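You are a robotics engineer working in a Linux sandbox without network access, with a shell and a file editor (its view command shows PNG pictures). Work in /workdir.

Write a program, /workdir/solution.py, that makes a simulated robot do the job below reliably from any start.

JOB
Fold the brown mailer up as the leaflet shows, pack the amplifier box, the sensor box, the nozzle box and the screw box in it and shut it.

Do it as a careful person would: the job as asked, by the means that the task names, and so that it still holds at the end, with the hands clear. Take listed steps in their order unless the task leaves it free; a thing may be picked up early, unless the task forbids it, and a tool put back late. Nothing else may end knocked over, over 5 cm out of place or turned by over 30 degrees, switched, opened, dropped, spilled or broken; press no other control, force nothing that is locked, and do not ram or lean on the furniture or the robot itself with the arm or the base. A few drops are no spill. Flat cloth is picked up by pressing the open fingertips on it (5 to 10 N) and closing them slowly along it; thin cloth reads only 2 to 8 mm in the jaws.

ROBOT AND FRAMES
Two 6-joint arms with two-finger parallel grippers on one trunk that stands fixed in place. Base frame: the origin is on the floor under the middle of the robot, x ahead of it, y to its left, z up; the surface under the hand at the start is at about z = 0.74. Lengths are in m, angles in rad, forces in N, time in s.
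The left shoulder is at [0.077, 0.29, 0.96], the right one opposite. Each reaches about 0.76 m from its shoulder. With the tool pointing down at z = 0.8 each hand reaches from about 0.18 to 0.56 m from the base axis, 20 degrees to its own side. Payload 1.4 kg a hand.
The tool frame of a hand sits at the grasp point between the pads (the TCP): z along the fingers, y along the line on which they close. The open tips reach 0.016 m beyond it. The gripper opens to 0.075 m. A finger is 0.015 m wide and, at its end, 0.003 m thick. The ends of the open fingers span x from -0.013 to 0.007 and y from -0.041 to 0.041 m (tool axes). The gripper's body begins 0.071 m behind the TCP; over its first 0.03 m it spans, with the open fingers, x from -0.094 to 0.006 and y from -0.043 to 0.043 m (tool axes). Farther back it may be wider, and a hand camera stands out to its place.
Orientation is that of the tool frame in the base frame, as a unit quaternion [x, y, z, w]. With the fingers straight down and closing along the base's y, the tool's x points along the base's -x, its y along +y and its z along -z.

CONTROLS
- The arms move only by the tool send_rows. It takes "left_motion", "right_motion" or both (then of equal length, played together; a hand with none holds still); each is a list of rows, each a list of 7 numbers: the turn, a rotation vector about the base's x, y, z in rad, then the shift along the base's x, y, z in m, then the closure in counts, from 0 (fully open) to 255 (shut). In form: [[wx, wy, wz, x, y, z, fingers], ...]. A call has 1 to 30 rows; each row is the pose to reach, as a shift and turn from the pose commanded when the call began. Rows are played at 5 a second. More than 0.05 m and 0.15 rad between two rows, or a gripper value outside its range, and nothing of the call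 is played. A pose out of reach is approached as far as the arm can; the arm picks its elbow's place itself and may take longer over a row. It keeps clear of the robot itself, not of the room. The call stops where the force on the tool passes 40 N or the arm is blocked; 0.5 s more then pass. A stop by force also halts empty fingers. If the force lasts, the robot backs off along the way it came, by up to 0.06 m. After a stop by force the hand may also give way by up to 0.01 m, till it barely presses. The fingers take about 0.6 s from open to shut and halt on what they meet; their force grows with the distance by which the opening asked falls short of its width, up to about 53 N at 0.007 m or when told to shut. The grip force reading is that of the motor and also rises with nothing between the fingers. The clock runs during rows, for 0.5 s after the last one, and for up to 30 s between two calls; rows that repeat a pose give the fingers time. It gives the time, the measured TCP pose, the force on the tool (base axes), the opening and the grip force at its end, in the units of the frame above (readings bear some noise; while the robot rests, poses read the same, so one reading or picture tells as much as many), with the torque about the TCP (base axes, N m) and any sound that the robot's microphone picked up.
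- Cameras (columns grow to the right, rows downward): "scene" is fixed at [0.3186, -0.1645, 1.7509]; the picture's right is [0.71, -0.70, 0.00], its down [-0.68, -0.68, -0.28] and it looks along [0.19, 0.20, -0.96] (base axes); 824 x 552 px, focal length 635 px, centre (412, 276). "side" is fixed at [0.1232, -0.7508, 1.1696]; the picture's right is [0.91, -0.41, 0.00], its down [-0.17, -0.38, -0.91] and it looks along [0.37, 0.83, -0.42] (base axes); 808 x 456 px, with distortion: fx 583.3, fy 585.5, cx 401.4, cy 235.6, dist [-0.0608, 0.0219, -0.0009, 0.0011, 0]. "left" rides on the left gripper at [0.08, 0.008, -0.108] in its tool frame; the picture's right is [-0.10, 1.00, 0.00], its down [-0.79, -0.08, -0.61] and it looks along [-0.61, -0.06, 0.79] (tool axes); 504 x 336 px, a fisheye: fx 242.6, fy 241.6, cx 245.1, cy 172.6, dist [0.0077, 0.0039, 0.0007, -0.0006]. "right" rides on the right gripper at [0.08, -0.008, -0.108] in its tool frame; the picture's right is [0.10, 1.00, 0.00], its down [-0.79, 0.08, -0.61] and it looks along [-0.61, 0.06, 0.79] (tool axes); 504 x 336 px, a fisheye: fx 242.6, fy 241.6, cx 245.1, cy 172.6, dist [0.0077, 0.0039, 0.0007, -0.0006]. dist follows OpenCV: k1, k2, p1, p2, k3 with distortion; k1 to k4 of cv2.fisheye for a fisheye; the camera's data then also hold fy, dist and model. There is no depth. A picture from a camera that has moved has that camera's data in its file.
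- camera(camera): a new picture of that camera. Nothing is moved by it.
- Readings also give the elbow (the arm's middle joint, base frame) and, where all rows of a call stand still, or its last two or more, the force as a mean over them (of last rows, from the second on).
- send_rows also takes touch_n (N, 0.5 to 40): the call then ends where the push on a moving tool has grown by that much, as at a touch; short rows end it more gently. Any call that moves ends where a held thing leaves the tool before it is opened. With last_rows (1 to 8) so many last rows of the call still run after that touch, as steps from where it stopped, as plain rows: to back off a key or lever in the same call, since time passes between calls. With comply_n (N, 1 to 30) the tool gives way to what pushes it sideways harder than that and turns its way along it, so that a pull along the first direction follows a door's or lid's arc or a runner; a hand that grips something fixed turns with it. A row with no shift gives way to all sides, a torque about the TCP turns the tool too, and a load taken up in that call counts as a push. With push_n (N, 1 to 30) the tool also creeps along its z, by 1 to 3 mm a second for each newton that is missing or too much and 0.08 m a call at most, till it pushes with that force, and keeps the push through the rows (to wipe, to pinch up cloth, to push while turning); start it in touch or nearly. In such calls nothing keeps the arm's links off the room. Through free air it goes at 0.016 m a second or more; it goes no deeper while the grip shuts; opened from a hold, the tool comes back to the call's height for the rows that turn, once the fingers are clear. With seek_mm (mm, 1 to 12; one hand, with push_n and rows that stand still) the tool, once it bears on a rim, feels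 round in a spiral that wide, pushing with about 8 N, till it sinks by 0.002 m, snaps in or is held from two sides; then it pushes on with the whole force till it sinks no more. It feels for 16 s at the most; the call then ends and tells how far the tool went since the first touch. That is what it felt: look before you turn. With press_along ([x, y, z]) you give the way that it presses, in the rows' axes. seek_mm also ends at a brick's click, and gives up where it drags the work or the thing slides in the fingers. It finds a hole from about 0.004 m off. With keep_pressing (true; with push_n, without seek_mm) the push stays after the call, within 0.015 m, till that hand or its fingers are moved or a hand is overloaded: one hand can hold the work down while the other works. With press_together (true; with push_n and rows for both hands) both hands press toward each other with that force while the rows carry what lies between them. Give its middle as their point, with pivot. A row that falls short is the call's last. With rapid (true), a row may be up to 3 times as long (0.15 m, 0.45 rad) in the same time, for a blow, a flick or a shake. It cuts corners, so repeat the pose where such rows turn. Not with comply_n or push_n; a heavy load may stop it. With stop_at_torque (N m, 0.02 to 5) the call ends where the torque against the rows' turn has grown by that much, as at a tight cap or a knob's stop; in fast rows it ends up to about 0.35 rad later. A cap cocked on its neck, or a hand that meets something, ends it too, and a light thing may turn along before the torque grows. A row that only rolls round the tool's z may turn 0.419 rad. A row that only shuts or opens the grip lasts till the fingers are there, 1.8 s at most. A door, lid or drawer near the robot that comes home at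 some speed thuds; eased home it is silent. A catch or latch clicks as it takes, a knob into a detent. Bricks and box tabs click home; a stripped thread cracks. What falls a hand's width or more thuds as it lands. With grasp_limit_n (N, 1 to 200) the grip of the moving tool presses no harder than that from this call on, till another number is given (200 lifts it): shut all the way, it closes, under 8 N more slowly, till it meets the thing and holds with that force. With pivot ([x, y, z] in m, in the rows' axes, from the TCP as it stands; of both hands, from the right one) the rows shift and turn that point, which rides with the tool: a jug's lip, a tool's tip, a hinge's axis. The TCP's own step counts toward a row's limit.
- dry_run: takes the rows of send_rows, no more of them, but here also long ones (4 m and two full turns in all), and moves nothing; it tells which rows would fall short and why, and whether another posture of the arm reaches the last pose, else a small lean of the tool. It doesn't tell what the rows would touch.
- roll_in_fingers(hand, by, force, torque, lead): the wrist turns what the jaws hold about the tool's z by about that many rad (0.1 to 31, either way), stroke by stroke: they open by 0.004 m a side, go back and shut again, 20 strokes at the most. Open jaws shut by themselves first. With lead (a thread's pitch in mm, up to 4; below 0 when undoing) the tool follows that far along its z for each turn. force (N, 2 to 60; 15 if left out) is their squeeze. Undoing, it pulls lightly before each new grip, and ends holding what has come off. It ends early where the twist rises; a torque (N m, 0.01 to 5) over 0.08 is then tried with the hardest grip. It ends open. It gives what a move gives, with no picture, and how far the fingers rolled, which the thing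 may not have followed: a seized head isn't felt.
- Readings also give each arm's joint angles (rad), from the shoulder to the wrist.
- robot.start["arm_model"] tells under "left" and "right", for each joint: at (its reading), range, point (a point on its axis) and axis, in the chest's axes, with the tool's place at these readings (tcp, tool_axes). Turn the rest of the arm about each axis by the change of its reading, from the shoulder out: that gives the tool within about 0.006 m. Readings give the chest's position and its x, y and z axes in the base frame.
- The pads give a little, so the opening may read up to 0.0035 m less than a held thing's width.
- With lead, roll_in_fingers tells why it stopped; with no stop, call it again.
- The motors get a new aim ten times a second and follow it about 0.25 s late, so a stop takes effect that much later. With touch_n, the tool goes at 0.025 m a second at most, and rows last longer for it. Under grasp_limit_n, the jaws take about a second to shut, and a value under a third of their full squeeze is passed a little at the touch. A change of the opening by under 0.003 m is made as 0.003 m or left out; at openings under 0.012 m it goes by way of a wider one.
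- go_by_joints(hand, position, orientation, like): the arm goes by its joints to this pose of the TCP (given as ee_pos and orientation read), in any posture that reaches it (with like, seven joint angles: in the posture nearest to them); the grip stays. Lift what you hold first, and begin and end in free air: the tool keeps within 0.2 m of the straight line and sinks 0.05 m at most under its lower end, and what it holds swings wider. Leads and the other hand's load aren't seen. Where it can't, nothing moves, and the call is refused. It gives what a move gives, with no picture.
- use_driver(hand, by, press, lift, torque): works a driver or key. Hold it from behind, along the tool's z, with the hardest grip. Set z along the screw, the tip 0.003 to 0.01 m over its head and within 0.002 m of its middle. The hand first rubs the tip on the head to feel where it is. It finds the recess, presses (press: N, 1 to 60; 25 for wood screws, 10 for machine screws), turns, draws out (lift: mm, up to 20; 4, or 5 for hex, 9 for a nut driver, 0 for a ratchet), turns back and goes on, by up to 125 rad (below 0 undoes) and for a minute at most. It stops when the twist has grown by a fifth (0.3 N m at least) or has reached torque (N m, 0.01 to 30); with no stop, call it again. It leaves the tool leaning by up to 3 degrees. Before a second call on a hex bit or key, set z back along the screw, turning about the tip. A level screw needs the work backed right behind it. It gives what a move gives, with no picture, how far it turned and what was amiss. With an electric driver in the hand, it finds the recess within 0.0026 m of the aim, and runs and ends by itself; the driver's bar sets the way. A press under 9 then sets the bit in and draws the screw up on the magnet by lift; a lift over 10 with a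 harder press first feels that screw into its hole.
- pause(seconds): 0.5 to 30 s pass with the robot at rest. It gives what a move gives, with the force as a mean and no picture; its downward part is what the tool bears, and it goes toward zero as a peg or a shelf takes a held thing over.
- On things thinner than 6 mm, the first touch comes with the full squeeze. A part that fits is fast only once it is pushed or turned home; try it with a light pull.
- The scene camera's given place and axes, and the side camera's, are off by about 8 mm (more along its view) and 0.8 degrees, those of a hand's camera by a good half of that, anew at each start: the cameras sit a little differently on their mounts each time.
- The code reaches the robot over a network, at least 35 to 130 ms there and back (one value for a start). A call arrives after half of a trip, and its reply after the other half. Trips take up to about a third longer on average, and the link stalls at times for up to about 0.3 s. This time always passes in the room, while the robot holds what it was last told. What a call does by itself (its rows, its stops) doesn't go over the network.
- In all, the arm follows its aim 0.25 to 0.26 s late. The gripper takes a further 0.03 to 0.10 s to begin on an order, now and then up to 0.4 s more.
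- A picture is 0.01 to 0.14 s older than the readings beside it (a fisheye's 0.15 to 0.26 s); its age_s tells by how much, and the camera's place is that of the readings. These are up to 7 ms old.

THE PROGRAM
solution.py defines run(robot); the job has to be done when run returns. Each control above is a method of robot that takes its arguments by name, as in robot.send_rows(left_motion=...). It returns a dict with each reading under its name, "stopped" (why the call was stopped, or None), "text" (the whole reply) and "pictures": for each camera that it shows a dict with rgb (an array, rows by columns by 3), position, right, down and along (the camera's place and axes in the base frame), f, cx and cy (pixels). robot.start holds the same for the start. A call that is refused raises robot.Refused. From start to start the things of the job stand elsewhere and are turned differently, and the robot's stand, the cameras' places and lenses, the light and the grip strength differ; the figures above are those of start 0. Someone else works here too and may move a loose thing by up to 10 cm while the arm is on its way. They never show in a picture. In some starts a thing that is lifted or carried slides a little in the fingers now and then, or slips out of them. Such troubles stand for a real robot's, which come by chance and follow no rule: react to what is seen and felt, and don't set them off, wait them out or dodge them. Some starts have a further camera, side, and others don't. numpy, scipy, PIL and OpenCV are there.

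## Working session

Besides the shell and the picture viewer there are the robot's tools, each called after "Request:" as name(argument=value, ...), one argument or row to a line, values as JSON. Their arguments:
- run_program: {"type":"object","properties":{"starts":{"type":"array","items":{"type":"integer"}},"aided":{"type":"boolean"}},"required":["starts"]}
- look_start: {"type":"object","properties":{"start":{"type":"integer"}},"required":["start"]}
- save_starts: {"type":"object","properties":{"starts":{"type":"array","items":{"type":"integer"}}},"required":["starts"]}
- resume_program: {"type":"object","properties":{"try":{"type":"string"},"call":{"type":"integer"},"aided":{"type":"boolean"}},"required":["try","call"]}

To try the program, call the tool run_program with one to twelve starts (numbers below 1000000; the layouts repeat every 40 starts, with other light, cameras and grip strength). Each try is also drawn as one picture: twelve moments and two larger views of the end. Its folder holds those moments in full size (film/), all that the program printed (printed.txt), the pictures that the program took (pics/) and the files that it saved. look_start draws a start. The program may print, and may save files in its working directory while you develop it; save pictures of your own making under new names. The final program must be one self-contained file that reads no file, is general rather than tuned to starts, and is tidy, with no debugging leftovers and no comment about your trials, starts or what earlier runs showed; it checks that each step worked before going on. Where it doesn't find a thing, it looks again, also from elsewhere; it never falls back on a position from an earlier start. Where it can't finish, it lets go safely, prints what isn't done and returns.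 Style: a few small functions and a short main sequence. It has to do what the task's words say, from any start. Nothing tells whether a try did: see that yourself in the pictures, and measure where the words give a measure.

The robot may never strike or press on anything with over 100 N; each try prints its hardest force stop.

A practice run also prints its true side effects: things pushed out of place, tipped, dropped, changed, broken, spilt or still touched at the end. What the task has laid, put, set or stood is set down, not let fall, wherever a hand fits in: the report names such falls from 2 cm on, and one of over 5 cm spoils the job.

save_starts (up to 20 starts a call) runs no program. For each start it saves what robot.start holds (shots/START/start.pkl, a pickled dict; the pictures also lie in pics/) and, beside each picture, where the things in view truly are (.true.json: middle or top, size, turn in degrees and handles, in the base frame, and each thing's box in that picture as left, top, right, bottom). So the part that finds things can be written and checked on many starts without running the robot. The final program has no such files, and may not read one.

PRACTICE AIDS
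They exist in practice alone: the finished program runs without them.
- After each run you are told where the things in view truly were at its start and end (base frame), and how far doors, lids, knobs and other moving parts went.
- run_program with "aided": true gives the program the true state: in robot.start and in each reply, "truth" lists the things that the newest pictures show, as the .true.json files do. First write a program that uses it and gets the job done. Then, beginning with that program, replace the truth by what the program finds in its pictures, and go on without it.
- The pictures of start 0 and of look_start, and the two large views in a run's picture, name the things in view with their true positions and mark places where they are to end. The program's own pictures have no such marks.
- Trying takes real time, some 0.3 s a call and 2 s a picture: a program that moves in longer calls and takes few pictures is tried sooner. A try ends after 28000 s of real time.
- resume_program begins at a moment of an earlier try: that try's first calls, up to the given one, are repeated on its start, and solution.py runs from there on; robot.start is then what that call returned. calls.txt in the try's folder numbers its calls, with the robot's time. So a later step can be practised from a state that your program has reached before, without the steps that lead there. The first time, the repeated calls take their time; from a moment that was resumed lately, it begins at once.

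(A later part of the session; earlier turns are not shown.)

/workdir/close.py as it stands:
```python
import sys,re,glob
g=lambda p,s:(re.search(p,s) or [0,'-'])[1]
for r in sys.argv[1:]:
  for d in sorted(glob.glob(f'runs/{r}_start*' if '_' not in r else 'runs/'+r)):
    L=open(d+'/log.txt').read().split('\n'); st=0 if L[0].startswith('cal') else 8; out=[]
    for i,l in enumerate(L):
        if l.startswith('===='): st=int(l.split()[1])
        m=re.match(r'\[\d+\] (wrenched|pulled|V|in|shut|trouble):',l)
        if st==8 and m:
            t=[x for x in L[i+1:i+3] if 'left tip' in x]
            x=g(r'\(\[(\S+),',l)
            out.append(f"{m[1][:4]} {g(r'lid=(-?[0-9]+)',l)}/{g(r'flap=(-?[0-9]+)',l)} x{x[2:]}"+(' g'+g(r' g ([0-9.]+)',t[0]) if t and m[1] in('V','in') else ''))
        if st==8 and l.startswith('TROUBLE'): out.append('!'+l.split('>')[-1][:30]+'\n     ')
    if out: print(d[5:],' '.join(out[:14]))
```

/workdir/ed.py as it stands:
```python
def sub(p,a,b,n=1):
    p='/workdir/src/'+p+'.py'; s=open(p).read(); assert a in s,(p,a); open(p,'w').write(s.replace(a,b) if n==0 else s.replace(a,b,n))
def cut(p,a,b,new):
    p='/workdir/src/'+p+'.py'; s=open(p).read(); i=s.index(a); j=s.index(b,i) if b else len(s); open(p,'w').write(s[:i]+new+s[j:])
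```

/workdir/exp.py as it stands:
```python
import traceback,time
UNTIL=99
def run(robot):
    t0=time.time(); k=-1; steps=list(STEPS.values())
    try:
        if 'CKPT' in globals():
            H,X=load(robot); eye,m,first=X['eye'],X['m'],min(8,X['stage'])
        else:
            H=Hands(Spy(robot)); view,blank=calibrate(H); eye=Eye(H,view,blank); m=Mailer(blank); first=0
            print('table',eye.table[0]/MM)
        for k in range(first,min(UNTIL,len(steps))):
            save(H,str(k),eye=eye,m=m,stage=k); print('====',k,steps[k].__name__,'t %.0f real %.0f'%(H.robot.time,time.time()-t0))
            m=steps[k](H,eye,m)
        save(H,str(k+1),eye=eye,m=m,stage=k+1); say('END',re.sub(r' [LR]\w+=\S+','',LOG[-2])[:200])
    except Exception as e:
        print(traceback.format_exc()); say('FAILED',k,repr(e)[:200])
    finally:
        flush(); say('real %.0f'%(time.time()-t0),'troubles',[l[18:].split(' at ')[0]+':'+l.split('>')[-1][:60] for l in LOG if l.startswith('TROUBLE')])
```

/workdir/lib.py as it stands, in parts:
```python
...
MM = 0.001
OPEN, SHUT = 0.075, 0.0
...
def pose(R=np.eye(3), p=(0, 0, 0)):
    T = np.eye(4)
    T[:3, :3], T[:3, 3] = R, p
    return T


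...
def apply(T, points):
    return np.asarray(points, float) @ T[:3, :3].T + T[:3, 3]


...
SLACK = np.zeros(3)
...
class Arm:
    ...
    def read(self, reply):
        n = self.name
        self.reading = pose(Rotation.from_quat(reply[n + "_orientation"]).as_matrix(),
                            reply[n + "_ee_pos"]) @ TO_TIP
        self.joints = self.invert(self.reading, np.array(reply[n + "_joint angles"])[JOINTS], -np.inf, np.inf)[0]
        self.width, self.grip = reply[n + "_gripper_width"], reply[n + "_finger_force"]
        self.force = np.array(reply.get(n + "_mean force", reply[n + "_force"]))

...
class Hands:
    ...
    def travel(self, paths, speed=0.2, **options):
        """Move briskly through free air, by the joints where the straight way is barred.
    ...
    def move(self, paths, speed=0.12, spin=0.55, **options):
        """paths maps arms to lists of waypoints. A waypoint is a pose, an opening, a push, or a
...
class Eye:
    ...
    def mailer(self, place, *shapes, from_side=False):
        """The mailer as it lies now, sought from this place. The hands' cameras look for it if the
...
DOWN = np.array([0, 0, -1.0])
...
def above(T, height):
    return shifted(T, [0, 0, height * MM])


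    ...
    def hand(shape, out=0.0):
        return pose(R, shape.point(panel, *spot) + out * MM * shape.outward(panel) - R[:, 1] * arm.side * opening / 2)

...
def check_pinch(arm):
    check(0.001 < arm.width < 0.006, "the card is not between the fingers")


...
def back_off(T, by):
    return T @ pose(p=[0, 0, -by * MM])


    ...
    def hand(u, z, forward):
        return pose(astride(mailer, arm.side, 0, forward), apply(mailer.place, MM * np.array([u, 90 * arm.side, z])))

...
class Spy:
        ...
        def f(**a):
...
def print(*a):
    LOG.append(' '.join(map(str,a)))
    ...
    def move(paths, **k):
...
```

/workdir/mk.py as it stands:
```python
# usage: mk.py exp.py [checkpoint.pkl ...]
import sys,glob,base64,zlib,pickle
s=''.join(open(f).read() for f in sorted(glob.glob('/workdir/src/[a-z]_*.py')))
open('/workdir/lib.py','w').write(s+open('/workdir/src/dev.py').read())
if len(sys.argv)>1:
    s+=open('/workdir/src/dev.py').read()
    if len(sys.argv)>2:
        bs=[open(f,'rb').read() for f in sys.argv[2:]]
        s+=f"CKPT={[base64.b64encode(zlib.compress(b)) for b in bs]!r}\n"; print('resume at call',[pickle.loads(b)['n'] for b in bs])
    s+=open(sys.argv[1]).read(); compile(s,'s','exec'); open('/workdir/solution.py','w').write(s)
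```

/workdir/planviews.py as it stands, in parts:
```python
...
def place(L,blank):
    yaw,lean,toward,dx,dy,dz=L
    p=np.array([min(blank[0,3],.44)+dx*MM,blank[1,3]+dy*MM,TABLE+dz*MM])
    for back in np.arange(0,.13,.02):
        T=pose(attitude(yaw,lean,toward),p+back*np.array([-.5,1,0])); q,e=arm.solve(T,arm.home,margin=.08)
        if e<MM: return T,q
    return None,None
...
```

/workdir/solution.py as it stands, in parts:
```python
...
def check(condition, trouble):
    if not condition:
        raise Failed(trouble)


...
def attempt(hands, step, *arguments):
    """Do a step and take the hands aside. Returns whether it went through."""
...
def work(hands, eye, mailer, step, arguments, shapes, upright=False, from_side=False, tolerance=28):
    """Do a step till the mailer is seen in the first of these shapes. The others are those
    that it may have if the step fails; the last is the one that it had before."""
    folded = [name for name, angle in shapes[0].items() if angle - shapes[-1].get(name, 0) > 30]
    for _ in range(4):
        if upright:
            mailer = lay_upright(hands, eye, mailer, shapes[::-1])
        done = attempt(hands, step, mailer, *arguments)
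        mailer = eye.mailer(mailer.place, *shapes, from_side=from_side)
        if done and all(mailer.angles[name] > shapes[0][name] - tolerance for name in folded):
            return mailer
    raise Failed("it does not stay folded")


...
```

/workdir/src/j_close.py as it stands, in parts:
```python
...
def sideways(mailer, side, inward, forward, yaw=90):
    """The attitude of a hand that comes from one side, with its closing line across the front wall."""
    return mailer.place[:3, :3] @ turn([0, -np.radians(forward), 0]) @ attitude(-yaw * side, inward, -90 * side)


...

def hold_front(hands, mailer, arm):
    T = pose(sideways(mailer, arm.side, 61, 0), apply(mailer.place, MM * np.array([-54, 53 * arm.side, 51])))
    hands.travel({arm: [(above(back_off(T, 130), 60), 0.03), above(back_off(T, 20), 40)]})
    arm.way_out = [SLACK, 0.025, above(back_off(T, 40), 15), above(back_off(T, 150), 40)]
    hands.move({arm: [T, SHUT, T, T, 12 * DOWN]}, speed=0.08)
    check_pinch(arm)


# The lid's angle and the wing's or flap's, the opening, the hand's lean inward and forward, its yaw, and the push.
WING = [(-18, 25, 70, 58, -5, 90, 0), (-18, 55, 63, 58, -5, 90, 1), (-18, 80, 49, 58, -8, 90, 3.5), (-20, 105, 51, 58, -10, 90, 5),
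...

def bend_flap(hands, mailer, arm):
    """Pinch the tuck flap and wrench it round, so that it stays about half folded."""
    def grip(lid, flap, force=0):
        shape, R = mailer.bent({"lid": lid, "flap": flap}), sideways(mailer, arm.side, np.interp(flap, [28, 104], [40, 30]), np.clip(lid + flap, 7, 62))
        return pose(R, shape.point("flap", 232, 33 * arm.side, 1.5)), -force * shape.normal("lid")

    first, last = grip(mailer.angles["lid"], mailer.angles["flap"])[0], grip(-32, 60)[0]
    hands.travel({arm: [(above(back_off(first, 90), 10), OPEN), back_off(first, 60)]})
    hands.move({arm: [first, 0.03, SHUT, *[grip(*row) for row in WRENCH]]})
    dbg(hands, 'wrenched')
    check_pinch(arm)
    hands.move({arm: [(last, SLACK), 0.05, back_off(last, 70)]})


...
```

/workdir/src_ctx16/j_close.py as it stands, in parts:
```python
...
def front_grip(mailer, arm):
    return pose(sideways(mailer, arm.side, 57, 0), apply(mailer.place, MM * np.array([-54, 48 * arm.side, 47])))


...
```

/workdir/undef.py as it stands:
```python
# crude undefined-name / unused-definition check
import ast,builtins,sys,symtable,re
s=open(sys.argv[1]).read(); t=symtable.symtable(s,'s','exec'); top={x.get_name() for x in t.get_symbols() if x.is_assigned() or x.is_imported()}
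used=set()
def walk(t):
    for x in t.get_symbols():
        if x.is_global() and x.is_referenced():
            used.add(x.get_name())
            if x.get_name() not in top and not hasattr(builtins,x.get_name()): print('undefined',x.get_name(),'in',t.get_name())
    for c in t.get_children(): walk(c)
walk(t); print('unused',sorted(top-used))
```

Request:
resume_program(
  try="101_start10",
  call=415,
  aided=true,
)

```text
start 10: the program ran to its end; ended at 1156 s after 23 calls; force stops 0; side effects: parcel front is still touched; parcel flap is still touched; picture: runs/112_start10/film.png
truly, at the start (base frame, m): brown mailer middle [0.361, -0.035, 0.741], turned -114.0 degrees; amplifier box middle [0.331, 0.206, 0.749], turned -61.0 degrees; brown mailer inside top [0.365, -0.037, 0.743], turned -114.0 degrees; sensor box middle [0.438, 0.25, 0.749], turned 129.0 degrees; nozzle box middle [0.336, -0.388, 0.749], turned 138.0 degrees; screw box middle [0.666, -0.314, 0.749], turned -19.0 degrees; brown mailer left front ear middle [0.333, 0.102, 0.741], turned to -0.0 degrees (shut 90.0, open 0.0); brown mailer front wall middle [0.286, -0.001, 0.741], turned to 0.0 degrees (shut 90.0, open 0.0); brown mailer left outer wall middle [0.411, 0.076, 0.741], turned to -0.0 degrees (shut 90.0, open 0.0); brown mailer left wall top middle [0.425, 0.106, 0.741], turned to 0.0 degrees (shut 90.0, open 0.0); brown mailer left inner wall middle [0.438, 0.135, 0.741], turned to 0.0 degrees (shut 90.0, open 0.0); brown mailer right inner wall middle [0.285, -0.205, 0.741], turned to 0.0 degrees (shut 90.0, open 0.0); brown mailer right back ear middle [0.389, -0.172, 0.741], turned to 0.0 degrees (shut 90.0, open 0.0); brown mailer right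 wall top middle [0.298, -0.176, 0.741], turned to 0.0 degrees (shut 90.0, open 0.0); brown mailer left back ear middle [0.482, 0.035, 0.741], turned to 0.0 degrees (shut 90.0, open 0.0); brown mailer right outer wall middle [0.311, -0.147, 0.741], turned to -0.0 degrees (shut 90.0, open 0.0)
truly, at the end (base frame, m): brown mailer middle [0.408, -0.013, 0.741], turned -91.0 degrees; amplifier box middle [0.412, 0.042, 0.752], turned -1.0 degrees; brown mailer inside top [0.412, -0.013, 0.743], turned -91.0 degrees; nozzle box middle [0.413, -0.064, 0.752], turned -180.0 degrees; screw box middle [0.388, -0.017, 0.752], turned -92.0 degrees; brown mailer right wall top middle [0.406, -0.103, 0.799], turned to 90.5 degrees (shut 90.0, open 0.0); brown mailer tuck flap middle [0.395, -0.013, 0.89], turned to 79.9 degrees (shut 90.0, open 0.0); brown mailer right outer wall middle [0.406, -0.107, 0.771], turned to 89.5 degrees (shut 90.0, open 0.0); brown mailer lid middle [0.44, -0.014, 0.848], turned to 22.2 degrees (shut 90.0, open 0.0); brown mailer front wall middle [0.354, -0.012, 0.77], turned to 90.0 degrees (shut 90.0, open 0.0); brown mailer left lid wing middle [0.422, 0.068, 0.84], turned to 90.6 degrees (shut 90.0, open 0.0); brown mailer right lid wing middle [0.418, -0.095, 0.84], turned to 89.8 degrees (shut 90.0, open 0.0); brown mailer left wall top middle [0.41, 0.077, 0.799], turned to 92.7 degrees (shut 90.0, open 0.0); brown mailer back wall middle [0.461, -0.014, 0.771], turned to 91.0 degrees (shut 90.0, open 0.0); brown mailer left inner wall middle [0.41, 0.073, 0.771], turned to 86.6 degrees (shut 90.0, open 0.0); brown mailer left outer wall middle [0.41, 0.08, 0.771], turned to 89.5 degrees (shut 90.0, open 0.0)
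truly, parts that move: brown mailer left front ear turns from 90 (shut) to 0 (open) degrees: -0 at the start, -0 to -0 on the way, -0 at the end; brown mailer front wall turns from 90 (shut) to 0 (open) degrees: 0 at the start, 0 to 91 on the way, 90 at the end; brown mailer left outer wall turns from 90 (shut) to 0 (open) degrees: -0 at the start, -0 to 89.5 on the way, 89.5 at the end; brown mailer left wall top turns from 90 (shut) to 0 (open) degrees: 0 at the start, 0 to 93 on the way, 92.7 at the end; brown mailer left inner wall turns from 90 (shut) to 0 (open) degrees: 0 at the start, 0 to 86.6 on the way, 86.6 at the end; brown mailer right inner wall turns from 90 (shut) to 0 (open) degrees: 0 at the start, 0 to 88.8 on the way, 88.8 at the end; brown mailer right back ear turns from 90 (shut) to 0 (open) degrees: 0 at the start, 0 to 0 on the way, 0 at the end; brown mailer right wall top turns from 90 (shut) to 0 (open) degrees: 0 at the start, 0 to 90.8 on the way, 90.5 at the end
[420] wrenched: Lfe=90? F=90 Lo=90? Lt=93 Li=86? Ri=89 Rbe=90? Rt=90 Lbe=90? Ro=90 Rw=90 Rfe=90? B=88 lid=-39 Lw=91 flap=102 | ([0.408, -0.013, 0.741]
 left tip [114.4 37.1 143.1] goal [111.5 34.4 144.6] F [-1.1 4.4 5.5] w 2.2 g 51.6 rot 0.8
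 right tip [-56.5 -52.3 45.7] goal [-53.6 -51.2 51. ] F [ 2.2 0. 12.4] w 2.5 g 51.5 rot 0.6
[426] w: Lfe=90? F=90 Lo=90? Lt=93? Li=87 Ri=89 Rbe=90? Rt=90 Lbe=90? Ro=90 Rw=90 Rfe=90? B=89 lid=-25 Lw=91 flap=51 | ([0.408, -0.013, 0.741], -1.0, 
 right tip [-56.9 -52.2 45.7] goal [-53.6 -51.2 51. ] F [ 2.4 -0.5 12.8] w 2.5 g 51.8 rot 0.5
[430] w: Lfe=90? F=90 Lo=90? Lt=93 Li=87? Ri=89 Rbe=90? Rt=90 Lbe=90? Ro=90 Rw=90 Rfe=90? B=91 lid=4 Lw=91 flap=56 | ([0.408, -0.013, 0.741], -1.0, 0)
 left tip [ 63.4 35. 185. ] goal [ 68.4 31.5 193.8] F [12. -4.3 4.3] w 69.8 g 0.1 rot 1.7
 right tip [-56.8 -52.3 45.6] goal [-53.6 -51.2 51. ] F [ 2.7 -0.3 13.8] w 2.5 g 52.3 rot 0.5
[434] w: Lfe=90? F=90 Lo=90? Lt=93 Li=87 Ri=89? Rbe=90? Rt=90 Lbe=90? Ro=90 Rw=90 Rfe=90? B=91 lid=18 Lw=91 flap=63 | ([0.408, -0.013, 0.741], -1.0, 0
 left tip [ 35.1 36.4 164.2] goal [ 44.8 31.6 174.4] F [-1.6 1.8 3.5] w 74.9 g 0.0 rot 2.8
 right tip [-56.9 -52.2 45.6] goal [-53.6 -51.2 51. ] F [ 1.6 -0.4 12.7] w 2.5 g 52.3 rot 0.5
[438] w: Lfe=90? F=90 Lo=90 Lt=93 Li=87 Ri=89? Rbe=90? Rt=90 Lbe=90? Ro=90 Rw=90 Rfe=90? B=91 lid=22 Lw=91 flap=80 | ([0.408, -0.013, 0.741], -1.0, 0)
 left tip [ 29.3 39.1 148.6] goal [ 35.3 31.6 156.1] F [-7.1 2.1 4.1] w 72.0 g 0.7 rot 2.3
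 right tip [-57. -52.3 45.7] goal [-53.6 -51.2 51. ] F [ 2. -0.9 12.8] w 2.5 g 52.0 rot 0.4
```

```bash
cd /workdir; cd runs/112_start10; ls *.jpg | tr '\n' ' '; cd ../..; python3 - <<'E'
import cv2,numpy as np
d='runs/112_start10/'
def L(n): return cv2.imread(d+n+'.jpg')
a=[cv2.resize(L(n),(756,504),interpolation=cv2.INTER_CUBIC) for n in ('s431_right','s431_left','s435_right')]
s=cv2.imread('runs/111_start10/s423_scene.jpg'); 
a.append(cv2.resize(s,(756,504)))
cv2.imwrite('v/m.png',np.vstack([np.hstack(a[:2]),np.hstack(a[2:])]))
E
```

```text
s419_scene.jpg s423_left.jpg s423_right.jpg s423_scene.jpg s427_left.jpg s427_right.jpg s427_scene.jpg s431_left.jpg s431_right.jpg s431_scene.jpg s435_left.jpg s435_right.jpg s435_scene.jpg 
```

View /workdir/v/m.png

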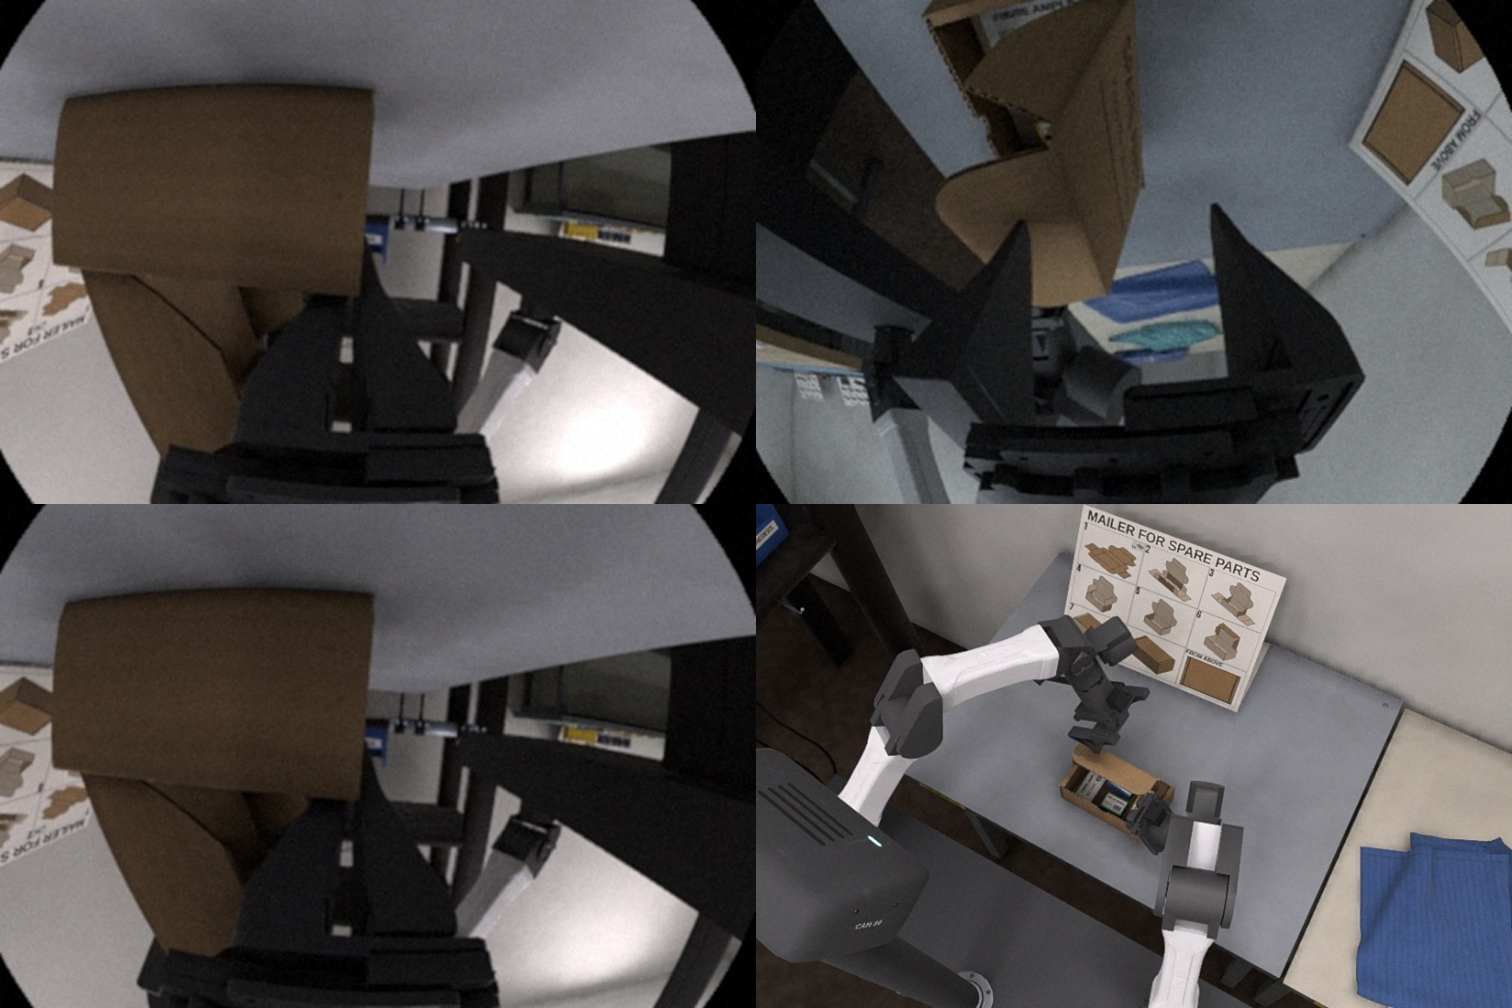

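```bash
cd /workdir; cat > pulled.py <<'E'
import sys,re,glob,numpy as np
g=lambda p,s:(re.search(p,s) or [0,'nan'])[1]
vec=lambda k,s:np.array(re.search(k+r' \[(.*?)\]',s)[1].split(),float)
for r in sys.argv[1:]:
  for d in sorted(glob.glob(f'runs/{r}_start*')):
    L=open(d+'/log.txt').read().split('\n')
    for i,l in enumerate(L):
        if ' pulled:' in l:
            t=[x for x in L[i+1:i+3] if 'left tip' in x][0]; h=[x for x in L[i+1:i+3] if 'right tip' in x]
            lid,fl,B=float(g(r'lid=(-?[0-9]+)',l)),float(g(r'flap=(-?[0-9]+)',l)),float(g(r' B=(-?[0-9]+)',l)); B=91 if B!=B else B
            a=np.radians(lid+B-90); b=a+np.radians(fl); c=np.array([54-105*np.sin(a),58+105*np.cos(a)])
            p=vec('tip',t); w=float(g(r' w (\S+)',t)); f=np.array([p[0]-w/2,p[2]+2.7])-c
            print(d[5:].ljust(12),lid,fl,'r %.0f n %.0f'%(f@[-np.sin(b),np.cos(b)],f@[np.cos(b),np.sin(b)]),'tip',p,'goal',vec('goal',t),'F',vec('F',t),'holder',h and vec('tip',h[0])); break
E
python3 pulled.py 101 111 109
```

```text
101_start1   19.0 91.0 r 25 n 2 tip [ 33.6  35.4 149.2] goal [ 36.4  31.1 156.1] F [-8.1  3.   2.4] holder [-53.5 -50.8  43.7]
101_start10  16.0 55.0 r 18 n 4 tip [ 43.8  36.9 164.8] goal [ 36.3  31.6 156.1] F [-6.2  3.6  7.5] holder [-55.8 -48.1  41.6]
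101_start11  16.0 56.0 r 17 n 4 tip [ 45.   35.6 164.9] goal [ 36.6  30.9 156.1] F [-6.6  2.7  8.8] holder [-55.3 -50.2  42.4]
101_start13  20.0 95.0 r 29 n 0 tip [ 26.6  34.6 140.8] goal [ 34.4  29.7 156.1] F [-9.9  3.4  2.7] holder [-53.9 -50.4  43.4]
101_start14  20.0 90.0 r 26 n 0 tip [ 31.7  35.9 146.6] goal [ 34.7  30.5 156.1] F [-4.2  1.2  4. ] holder [-55.4 -51.7  42.1]
101_start16  19.0 91.0 r 24 n -0 tip [ 35.1  38.9 147.1] goal [ 39.4  33.  156.1] F [-8.1  3.3  2.6] holder [-53.  -48.8  42.6]
101_start2   18.0 88.0 r 21 n 2 tip [ 39.2  35.4 152.3] goal [ 36.5  29.4 156.1] F [-9.6  5.2  3.9] holder [-53.6 -52.6  44.7]
101_start3   14.0 58.0 r 20 n 2 tip [ 44.   33.7 164.9] goal [ 37.   29.4 156.1] F [-2.4  2.9  8. ] holder [-53.3 -52.4  43.8]
101_start4   19.0 89.0 r 18 n 2 tip [ 36.3  35.  150.2] goal [ 37.9  31.  156.1] F [-10.9   4.3   3.9] holder [-52.1 -49.   42.4]
101_start5   20.0 93.0 r 33 n 0 tip [ 24.9  33.6 142.5] goal [ 36.8  30.4 156.1] F [ 2.7 -3.1  4.5] holder [-53.9 -50.1  43.5]
101_start8   19.0 89.0 r 27 n -0 tip [ 32.2  33.1 147.1] goal [ 35.8  28.4 156.1] F [-7.9  2.1  1.5] holder [-54.4 -53.8  41.6]
111_start10  20.0 54.0 r 20 n -0 tip [ 36.6  38.6 160.2] goal [ 33.7  33.2 156.1] F [-4.7  1.9  7.2] holder [-56.6 -52.5  46.3]
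109_start13  14.0 102.0 r 30 n -0 tip [ 36.5  27.9 142.8] goal [ 46.8  26.7 156.1] F [-3.4 -0.5  3.4] holder []
109_start15  12.0 94.0 r 13 n 0 tip [ 54.6  34.1 153.9] goal [ 66.4  31.3 156.1] F [-7.7  4.2  4.9] holder []
109_start16  23.0 84.0 r 20 n -1 tip [ 28.9  37.6 144.4] goal [ 39.7  31.8 156.1] F [-8.1  4.5  1. ] holder []
109_start17  23.0 84.0 r 27 n 1 tip [ 22.   34.  143.7] goal [ 33.1  29.3 156.1] F [-12.7   4.2   0.9] holder []
109_start18  25.0 81.0 r 22 n 1 tip [ 23.4  34.3 144.4] goal [ 35.4  29.2 156.1] F [-13.1   6.5   0.7] holder []
109_start2   26.0 80.0 r 20 n 1 tip [ 23.7  34.5 144. ] goal [ 36.1  28.5 156.1] F [-9.7  3.1  1.3] holder []
109_start22  23.0 87.0 r 24 n -1 tip [ 25.6  38.  142.1] goal [ 36.9  32.4 156.1] F [-8.1  1.9  3. ] holder []
109_start23  22.0 83.0 r 23 n -1 tip [ 27.4  36.9 145. ] goal [ 38.1  30.6 156.1] F [-12.5   4.4   0.3] holder []
109_start24  24.0 84.0 r 23 n 0 tip [ 24.6  36.3 143.2] goal [ 36.3  29.6 156.1] F [-12.4   5.2   1. ] holder []
109_start6   20.0 93.0 r 32 n -0 tip [ 23.7  34.8 140.2] goal [ 36.6  31.  156.1] F [-8.5  2.7  1.7] holder []
```

```bash
cd /workdir; cat > /tmp/p.py <<'E'
from ed import *
cut('j_close','def hold_front(',"# The lid's angle and the wing",'''def front_grip(mailer, side, lean, v, z):
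    return pose(sideways(mailer, side, lean, 0), apply(mailer.place, MM * np.array([-54, v * side, z])))


def hold_front(hands, mailer, arm):
    T = front_grip(mailer, arm.side, 57, 48, 47)
    hands.travel({arm: [(above(back_off(T, 130), 60), 0.03), above(back_off(T, 20), 40)]})
    arm.way_out = [SLACK, 0.025, above(back_off(T, 40), 15), above(back_off(T, 150), 40)]
    hands.move({arm: [T, SHUT, T, T, 12 * DOWN]}, speed=0.08)
    check_pinch(arm)


def hold_corner(hands, mailer, arm):
    """Take the front wall anew, so near its end that the tuck flap can pass the hand."""
    T = front_grip(mailer, arm.side, 63, 65, 55)
    hands.move({arm: [SLACK, 0.018, above(T, 2), (T, 3 * DOWN), T, SHUT, T, T, 10 * DOWN]}, speed=0.05)


''')
sub('j_close','''    bend_flap(hands, mailer, arm)
    form_v''','''    bend_flap(hands, mailer, arm)
    hold_corner(hands, mailer, holder)
    form_v''')
E
python3 /tmp/p.py; python3 mk.py exp.py runs/101_start10/ck_8.pkl; diff <(sed -n '/^FLAP/p;/^def v_grip/,/^def push_down/p' src_ctx16/j_close.py) <(sed -n '/^FLAP/p;/^def v_grip/,/^def push_down/p' src/j_close.py)
```

```text
resume at call [415]
1c1,2
< def v_grip(mailer, side, lid, flap, least, forward):
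---
> FLAP = [(-30, 35, 60, 30, 15, 90, 0), (-5, 60, 70, 30, 12, 90, 2), (6, 74, 75, 30, 4, 90, 4.5), (10, 88, 72, 30, -5, 90, 6)]
> def v_grip(mailer, side, lid, flap):
3c4
<     shape, R = mailer.bent({"lid": lid, "flap": flap}), sideways(mailer, side, np.interp(lid, [0, 22], [42, 30]), forward)
---
>     shape, R = mailer.bent({"lid": lid, "flap": flap}), sideways(mailer, side, 30, 0.8 * (lid - 29))
5c6
<     opening = max(least * MM, (shape.point("lid", 217, 0) - tip) @ shape.normal("lid") / (across @ shape.normal("lid")))
---
>     opening = (shape.point("lid", 217, 0) - tip) @ shape.normal("lid") / (across @ shape.normal("lid"))
10,13c11,14
<     """Push the flap down and pinch it against the lid, in a V so narrow that it cannot slip out."""
<     behind, touching, *steps = (v_grip(mailer, arm.side, *row) for row in PULL)
<     follow(hands, {arm: [(above(behind[0], 45), behind[1]), behind[0], touching[:2]]})
<     keep_up(hands, arm, steps[:2], (-2, 0, 0), (-11, 0, -3), (0, 0, 10))
---
>     """Pull the flap down and pinch it against the lid, in a V so narrow that it cannot slip out."""
>     path = lid_path(mailer, arm.side, "flap", (254, 30 * arm.side), FLAP)
>     hands.travel({arm: [(above(path[0][0], 45), 0.06)]})
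>     hands.move({arm: path}, speed=0.08)
15c16,17
<     keep_up(hands, arm, steps[2:], arm.push @ steps[1][2][:3, :3], (-11, 0, -3), (0, 0, 10))
---
>     steps = [v_grip(mailer, arm.side, *angles) for angles in ((15, 104), (19, 120), (22, 136))]
>     keep_up(hands, arm, steps, (-4, 0, 0), (-11, 0, -3), (0, 0, 10))
```

Request:
resume_program(
  try="101_start10",
  call=415,
  aided=true,
)

```text
start 10: the program ran to its end; ended at 1255 s after 49 calls; force stops 0; side effects: none; picture: runs/113_start10/film.png
truly, at the start (base frame, m): brown mailer middle [0.361, -0.035, 0.741], turned -114.0 degrees; amplifier box middle [0.331, 0.206, 0.749], turned -61.0 degrees; brown mailer inside top [0.365, -0.037, 0.743], turned -114.0 degrees; sensor box middle [0.438, 0.25, 0.749], turned 129.0 degrees; nozzle box middle [0.336, -0.388, 0.749], turned 138.0 degrees; screw box middle [0.666, -0.314, 0.749], turned -19.0 degrees; brown mailer left front ear middle [0.333, 0.102, 0.741], turned to -0.0 degrees (shut 90.0, open 0.0); brown mailer front wall middle [0.286, -0.001, 0.741], turned to 0.0 degrees (shut 90.0, open 0.0); brown mailer left outer wall middle [0.411, 0.076, 0.741], turned to -0.0 degrees (shut 90.0, open 0.0); brown mailer left wall top middle [0.425, 0.106, 0.741], turned to 0.0 degrees (shut 90.0, open 0.0); brown mailer left inner wall middle [0.438, 0.135, 0.741], turned to 0.0 degrees (shut 90.0, open 0.0); brown mailer right inner wall middle [0.285, -0.205, 0.741], turned to 0.0 degrees (shut 90.0, open 0.0); brown mailer right back ear middle [0.389, -0.172, 0.741], turned to 0.0 degrees (shut 90.0, open 0.0); brown mailer right wall top middle [0.298, -0.176, 0.741], turned to 0.0 degrees (shut 90.0, open 0.0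); brown mailer left back ear middle [0.482, 0.035, 0.741], turned to 0.0 degrees (shut 90.0, open 0.0); brown mailer right outer wall middle [0.311, -0.147, 0.741], turned to -0.0 degrees (shut 90.0, open 0.0)
truly, at the end (base frame, m): amplifier box middle [0.399, 0.039, 0.752], turned 2.0 degrees; spare lead coupler middle [0.238, 0.798, 0.807], turned 0.0 degrees; spare lead plug middle [0.013, 0.798, 0.816], turned 0.0 degrees; blue t-shirt middle [0.478, -0.652, 0.73], its own corners (two of the hem, then the upper outer ends) [[0.555, -0.468, 0.722], [0.627, -0.543, 0.722], [0.454, -0.652, 0.733], [0.508, -0.668, 0.729]], the middle of its top edge [0.684, -0.765, 0.732], 29% lying open
truly, parts that move: brown mailer left front ear turns from 90 (shut) to 0 (open) degrees: -0 at the start, -0 to -0 on the way, -0 at the end; brown mailer front wall turns from 90 (shut) to 0 (open) degrees: 0 at the start, 0 to 91 on the way, 89.2 at the end; brown mailer left outer wall turns from 90 (shut) to 0 (open) degrees: -0 at the start, -0 to 89.5 on the way, 89.5 at the end; brown mailer left wall top turns from 90 (shut) to 0 (open) degrees: 0 at the start, 0 to 93 on the way, 92.4 at the end; brown mailer left inner wall turns from 90 (shut) to 0 (open) degrees: 0 at the start, 0 to 86.9 on the way, 86.9 at the end; brown mailer right inner wall turns from 90 (shut) to 0 (open) degrees: 0 at the start, 0 to 89.1 on the way, 89.1 at the end; brown mailer right back ear turns from 90 (shut) to 0 (open) degrees: 0 at the start, 0 to 0 on the way, 0 at the end; brown mailer right wall top turns from 90 (shut) to 0 (open) degrees: 0 at the start, 0 to 90.8 on the way, 90.2 at the end
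END [464] SEE-left q0.99 [397.  -18.4] 1.1 err [ 0.  -0.4] -0.9 F=90/89 B=92/91 lid=90/91 flap=90/88 amp(4,57,12,0,t0) sen(30,3,12,84,t0) noz(6,-51,12,1,t0) scr(-19,-3,12,89,t0)
real 279 troubles []
```

```bash
cd /workdir; python3 close.py 113; python3 pulled.py 113; sed -E 's/ +/ /g; s/[LR](fe|be|o|t|i)=\S+ //g; s/ (amp|sen|noz|scr)\(\S+//g' runs/113_start10/log.txt | cut -c1-170 | sed -n 6,26p
```

```text
113_start10 wren -39/102 x408 pull 24/82 x406 V 14/143 x406 g3.8 in 64/142 x404 g2.8 shut 91/91 x397
113_start10  24.0 82.0 r 21 n 0 tip [ 25.7  40.8 144.8] goal [ 37.2  35.6 156.1] F [-9.8  3.5  2.4] holder [-54.4 -60.5  50.6]
[425] pulled: F=90 Rw=90 B=91 lid=24 Lw=90 flap=82 | ([0.406, -0.017, 0.741], -1.0, 0)
 left tip [ 25.7 40.8 144.8] goal [ 37.2 35.6 156.1] F [-9.8 3.5 2.4] w 72.0 g 1.5 rot 3.0
 right tip [-54.4 -60.5 50.6] goal [-51.7 -59.2 55. ] F [ 0.6 1.3 12.3] w 2.2 g 52.2 rot 0.4
 keep [-4 0 0] [-0.8 -6.7 -7. ]
 keep [-4.1 0. -1.3] [-0.7 -7.5 -5.2]
 keep [-4.3 0. -2.2] [-5.8 -6.9 -1.7]
 keep [-5.3 0. -2.5] [-4.6 -7.7 0.7]
 keep [-6.1 0. -2.4] [ 5.2 -5.6 13.2]
 keep [-5.2 0. 0. ] [ 6.8 -4.4 9.8]
 keep [-4. 0. 1.8] [ 6.6 -4.4 5.3]
 keep [-2.8 0. 2.7] [ 6.2 -4.7 0.9]
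[434] V: F=90 Rw=90 B=90? lid=14 Lw=90 flap=143 | ([0.406, -0.017, 0.742], -1.0, 0)
 left tip [ 21.1 36.9 118.1] goal [ 17.9 32.2 123.5] F [ 5.5 -2.4 2.2] w 32.0 g 3.8 rot 1.3
 right tip [-54.3 -60.6 50.8] goal [-51.7 -59.2 55. ] F [ 1.4 0.2 11.6] w 2.2 g 51.8 rot 0.3
 keep [-3 0 2] [ 5.3 -4.6 1.7]
 keep [-2. 0. 2.3] [ 5.2 -4.4 0.9]
 keep [-2. 0. 2.5] [ 3.6 -4.4 3.4]
 keep [-2. 0. 3.1] [ 2. -3.7 3.9]
 keep [-2. 0. 3.8] [ 2.2 -3.6 2.3]
 keep [-2. 0. 4.2] [ 0.2 -3.9 -0.5]
[443] in: F=90 Rw=90 B=91 lid=64 Lw=90 flap=142 | ([0.404, -0.018, 0.741], -1.0, 0)
```

```bash
cd /workdir; cat > /tmp/p.py <<'E'
from ed import *
sub('k_main','''        done = attempt(hands, step, mailer, *arguments)
        mailer = eye.mailer(mailer.place, *shapes, from_side''','''        check(mailer.place[0, 3] > eye.table[0][0] + 0.05, "the mailer lies too near the table's edge")
        done = attempt(hands, step, mailer, *arguments)
        mailer = eye.mailer(mailer.place, *shapes, from_side''')
E
python3 /tmp/p.py; python3 mk.py exp.py; python3 undef.py solution.py
```

```text
undefined CKPT in load
unused ['LABEL_DOWN', 'res', 'run', 'trace', 'truth', 'untrace']
```

Request:
run_program(
  starts=[25,26,27,28,29,9,7,11,18,16,3,24],
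  aided=true,
)

```text
start 25: the program ran to its end; ended at 1324 s after 486 calls; force stops 0; side effects: none; picture: runs/114_start25/film.png
truly, at the start (base frame, m): brown mailer middle [0.351, 0.005, 0.741], turned -92.0 degrees; amplifier box middle [0.288, 0.364, 0.749], turned -65.0 degrees; brown mailer inside top [0.355, 0.005, 0.743], turned -92.0 degrees; sensor box middle [0.425, 0.324, 0.749], turned 30.0 degrees; nozzle box middle [0.363, -0.27, 0.749], turned -90.0 degrees; screw box middle [0.557, -0.179, 0.749], turned -126.0 degrees; brown mailer left inner wall middle [0.358, 0.192, 0.741], turned to 0.0 degrees (shut 90.0, open 0.0); brown mailer left wall top middle [0.357, 0.16, 0.741], turned to 0.0 degrees (shut 90.0, open 0.0); brown mailer left outer wall middle [0.356, 0.127, 0.741], turned to -0.0 degrees (shut 90.0, open 0.0); brown mailer left front ear middle [0.274, 0.121, 0.741], turned to -0.0 degrees (shut 90.0, open 0.0); brown mailer left back ear middle [0.437, 0.116, 0.741], turned to 0.0 degrees (shut 90.0, open 0.0); brown mailer right front ear middle [0.266, -0.106, 0.741], turned to -0.0 degrees (shut 90.0, open 0.0); brown mailer right outer wall middle [0.347, -0.117, 0.741], turned to -0.0 degrees (shut 90.0, open 0.0); brown mailer front wall middle [0.269, 0.008, 0.741], turned to 0.0 degrees (shut 90.0, open 0.0); brown mailer right wall top middle [0.346, -0.15, 0.741], turned to 0.0 degrees (shut 90.0, open 0.0); brown mailer right inner wall middle [0.345, -0.182, 0.741], turned to 0.0 degrees (shut 90.0, open 0.0)
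truly, at the end (base frame, m): blue t-shirt middle [0.428, -0.602, 0.73], its own corners (two of the hem, then the upper outer ends) [[0.505, -0.418, 0.722], [0.577, -0.493, 0.722], [0.404, -0.602, 0.733], [0.458, -0.618, 0.729]], the middle of its top edge [0.634, -0.715, 0.732], 29% lying open; spare lead coupler middle [0.188, 0.848, 0.807], turned 0.0 degrees; spare lead coupler middle [0.128, 0.866, 0.807], turned 0.0 degrees; spare lead plug middle [-0.037, 0.848, 0.816], turned 0.0 degrees
truly, parts that move: brown mailer left inner wall turns from 90 (shut) to 0 (open) degrees: 0 at the start, 0 to 109.6 on the way, 90.8 at the end; brown mailer left wall top turns from 90 (shut) to 0 (open) degrees: 0 at the start, -0.1 to 90.4 on the way, 88.5 at the end; brown mailer left outer wall turns from 90 (shut) to 0 (open) degrees: -0 at the start, -0 to 90 on the way, 89.5 at the end; brown mailer left front ear turns from 90 (shut) to 0 (open) degrees: -0 at the start, -77.9 to 153.9 on the way, 89.5 at the end; brown mailer left back ear turns from 90 (shut) to 0 (open) degrees: 0 at the start, -78.8 to 145.5 on the way, 89.5 at the end; brown mailer right front ear turns from 90 (shut) to 0 (open) degrees: -0 at the start, -77.9 to 152 on the way, 89.5 at the end; brown mailer right outer wall turns from 90 (shut) to 0 (open) degrees: -0 at the start, -0 to 90.1 on the way, 89.6 at the end; brown mailer front wall turns from 90 (shut) to 0 (open) degrees: 0 at the start, 0 to 162.5 on the way, 89.3 at the end
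END [486] SEE-left q0.99 [402.9  -1.3] 13.8 err [ 2.9 -4.3] -1.2 F=90/89 B=90/91 lid=90/91 flap=90/88 amp(3,52,12,-3,t0) sen(26,-7,12,88,t0) noz(2,-52,12,-3,t0) scr(-15,-13,12,87,t0)
real 2468 troubles ["move_box: Failed('the box has been moved')"]

start 26: the program ran to its end; ended at 1248 s after 468 calls; force stops 0; side effects: none; picture: runs/114_start26/film.png
truly, at the start (base frame, m): brown mailer middle [0.36, 0.041, 0.741], turned -101.0 degrees; amplifier box middle [0.423, 0.328, 0.749], turned -171.0 degrees; brown mailer inside top [0.364, 0.04, 0.743], turned -101.0 degrees; sensor box middle [0.61, 0.27, 0.749], turned -55.0 degrees; nozzle box middle [0.441, -0.198, 0.749], turned 24.0 degrees; screw box middle [0.625, -0.338, 0.749], turned -66.0 degrees; blue t-shirt middle [0.478, -0.602, 0.73], its own corners (two of the hem, then the upper outer ends) [[0.555, -0.418, 0.722], [0.627, -0.493, 0.722], [0.454, -0.602, 0.733], [0.508, -0.618, 0.729]], the middle of its top edge [0.684, -0.715, 0.732], 29% lying open; brown mailer right inner wall middle [0.324, -0.142, 0.741], turned to 0.0 degrees (shut 90.0, open 0.0); brown mailer left inner wall middle [0.396, 0.224, 0.741], turned to 0.0 degrees (shut 90.0, open 0.0); brown mailer right wall top middle [0.33, -0.111, 0.741], turned to 0.0 degrees (shut 90.0, open 0.0); brown mailer left front ear middle [0.301, 0.168, 0.741], turned to -0.0 degrees (shut 90.0, open 0.0); brown mailer left wall top middle [0.389, 0.193, 0.741], turned to 0.0 degrees (shut 90.0, open 0.0); spare lead coupler middle [0.238, 0.848, 0.807], turned 0.0 degrees; brown mailer right outer wall middle [0.336, -0.079, 0.741], turned to -0.0 degrees (shut 90.0, open 0.0); brown mailer left outer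 wall middle [0.383, 0.161, 0.741], turned to -0.0 degrees (shut 90.0, open 0.0); spare lead coupler middle [0.178, 0.866, 0.807], turned 0.0 degrees
truly, at the end (base frame, m): spare lead coupler middle [0.238, 0.848, 0.807], turned 0.0 degrees; spare lead coupler middle [0.178, 0.866, 0.807], turned 0.0 degrees; blue t-shirt middle [0.478, -0.602, 0.73], its own corners (two of the hem, then the upper outer ends) [[0.555, -0.418, 0.722], [0.627, -0.493, 0.722], [0.454, -0.602, 0.733], [0.508, -0.618, 0.729]], the middle of its top edge [0.684, -0.715, 0.732], 29% lying open
truly, parts that move: brown mailer right inner wall turns from 90 (shut) to 0 (open) degrees: 0 at the start, 0 to 111.3 on the way, 90.3 at the end; brown mailer left inner wall turns from 90 (shut) to 0 (open) degrees: 0 at the start, -0.1 to 111.4 on the way, 89.7 at the end; brown mailer right wall top turns from 90 (shut) to 0 (open) degrees: 0 at the start, -0.1 to 90.8 on the way, 88.8 at the end; brown mailer left front ear turns from 90 (shut) to 0 (open) degrees: -0 at the start, -77.8 to 152.3 on the way, 89.5 at the end; brown mailer left wall top turns from 90 (shut) to 0 (open) degrees: 0 at the start, 0 to 98.4 on the way, 89.6 at the end; brown mailer right outer wall turns from 90 (shut) to 0 (open) degrees: -0 at the start, -0 to 90.4 on the way, 89.5 at the end; brown mailer left outer wall turns from 90 (shut) to 0 (open) degrees: -0 at the start, -0 to 90.4 on the way, 89.5 at the end; brown mailer left back ear turns from 90 (shut) to 0 (open) degrees: 0 at the start, -78 to 146.3 on the way, 89.5 at the end
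END [468] SEE-left q0.99 [402.1  -7.9] 2.1 err [-0.9 -2.9] -0.9 F=90/89 B=91/91 lid=90/91 flap=90/88 amp(8,58,12,-3,t0) sen(26,5,12,87,t0) noz(2,-55,12,4,t0) scr(-17,-3,12,-90,t0)
real 2275 troubles []

start 27: the program ran to its end; ended at 1336 s after 471 calls; force stops 0; side effects: none; picture: runs/114_start27/film.png
truly, at the start (base frame, m): brown mailer middle [0.477, 0.019, 0.741], turned -61.0 degrees; amplifier box middle [0.413, 0.308, 0.749], turned -62.0 degrees; brown mailer inside top [0.48, 0.02, 0.743], turned -61.0 degrees; sensor box middle [0.552, 0.323, 0.749], turned 78.0 degrees; nozzle box middle [0.415, -0.191, 0.749], turned -121.0 degrees; screw box middle [0.677, -0.156, 0.749], turned 119.0 degrees; brown mailer left inner wall middle [0.386, 0.182, 0.741], turned to 0.0 degrees (shut 90.0, open 0.0); brown mailer left wall top middle [0.402, 0.154, 0.741], turned to 0.0 degrees (shut 90.0, open 0.0); brown mailer front wall middle [0.404, -0.021, 0.741], turned to 0.0 degrees (shut 90.0, open 0.0); brown mailer left outer wall middle [0.417, 0.126, 0.741], turned to -0.0 degrees (shut 90.0, open 0.0); brown mailer left front ear middle [0.35, 0.078, 0.741], turned to -0.0 degrees (shut 90.0, open 0.0); brown mailer left back ear middle [0.493, 0.157, 0.741], turned to 0.0 degrees (shut 90.0, open 0.0); brown mailer right front ear middle [0.46, -0.12, 0.741], turned to -0.0 degrees (shut 90.0, open 0.0); brown mailer left lid wing middle [0.571, 0.189, 0.741], turned to 0.0 degrees (shut 90.0, open 0.0); brown mailer right outer wall middle [0.536, -0.089, 0.741], turned to -0.0 degrees (shut 90.0, open 0.0); brown mailer right wall top middle [0.552, -0.117, 0.741], turned to 0.0 degrees (shut 90.0, open 0.0)
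truly, at the end (base frame, m): brown mailer middle [0.413, 0.001, 0.741], turned -89.0 degrees; amplifier box middle [0.42, 0.054, 0.752], turned -2.0 degrees; brown mailer inside top [0.417, 0.001, 0.743], turned -89.0 degrees; sensor box middle [0.441, 0.0, 0.752], turned 89.0 degrees; nozzle box middle [0.414, -0.047, 0.752], turned -180.0 degrees; screw box middle [0.583, -0.316, 0.757], turned 89.0 degrees
truly, parts that move: brown mailer left inner wall turns from 90 (shut) to 0 (open) degrees: 0 at the start, -0.1 to 108.6 on the way, 89.1 at the end; brown mailer left wall top turns from 90 (shut) to 0 (open) degrees: 0 at the start, 0 to 97.9 on the way, 90.2 at the end; brown mailer front wall turns from 90 (shut) to 0 (open) degrees: 0 at the start, 0 to 162.6 on the way, 90.6 at the end; brown mailer left outer wall turns from 90 (shut) to 0 (open) degrees: -0 at the start, -0.1 to 90 on the way, 89.5 at the end; brown mailer left front ear turns from 90 (shut) to 0 (open) degrees: -0 at the start, -77.9 to 153.7 on the way, 89.5 at the end; brown mailer left back ear turns from 90 (shut) to 0 (open) degrees: 0 at the start, -78.5 to 145.8 on the way, 89.5 at the end; brown mailer right front ear turns from 90 (shut) to 0 (open) degrees: -0 at the start, -77.9 to 152.5 on the way, 89.5 at the end; brown mailer left lid wing turns from 90 (shut) to 0 (open) degrees: 0 at the start, 0 to 0.1 on the way, 0 at the end
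FAILED 6 Failed('the screw box could not be put in')
real 2497 troubles ["move_box: Failed('the box has been moved')", "move_box: Stopped('stopped in row 4 (right hand): the held thing left", "move_box: Failed('the box has been moved')", "move_box: Failed('the box has been moved')", "move_box: Failed('the box has been moved')", "move_box: Failed('the box has been moved')"]

start 28: the program ran to its end; ended at 1352 s after 492 calls; force stops 0; side effects: none; picture: runs/114_start28/film.png
truly, at the start (base frame, m): brown mailer middle [0.319, -0.032, 0.741], turned -62.0 degrees; amplifier box middle [0.336, 0.305, 0.749], turned 147.0 degrees; brown mailer inside top [0.322, -0.03, 0.743], turned -62.0 degrees; sensor box middle [0.576, 0.179, 0.749], turned 153.0 degrees; nozzle box middle [0.569, -0.157, 0.749], turned 106.0 degrees; screw box middle [0.519, -0.302, 0.749], turned -109.0 degrees; brown mailer left back ear middle [0.338, 0.107, 0.741], turned to 0.0 degrees (shut 90.0, open 0.0); brown mailer left outer wall middle [0.261, 0.077, 0.741], turned to -0.0 degrees (shut 90.0, open 0.0); brown mailer left wall top middle [0.246, 0.105, 0.741], turned to 0.0 degrees (shut 90.0, open 0.0); brown mailer left inner wall middle [0.231, 0.133, 0.741], turned to 0.0 degrees (shut 90.0, open 0.0); brown mailer left lid wing middle [0.416, 0.137, 0.741], turned to 0.0 degrees (shut 90.0, open 0.0); brown mailer back wall middle [0.392, 0.007, 0.741], turned to -0.0 degrees (shut 90.0, open 0.0); brown mailer left front ear middle [0.193, 0.031, 0.741], turned to -0.0 degrees (shut 90.0, open 0.0); brown mailer lid middle [0.464, 0.046, 0.741], turned to -0.0 degrees (shut 90.0, open 0.0); brown mailer front wall middle [0.246, -0.07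, 0.741], turned to 0.0 degrees (shut 90.0, open 0.0); brown mailer right front ear middle [0.3, -0.17, 0.741], turned to -0.0 degrees (shut 90.0, open 0.0)
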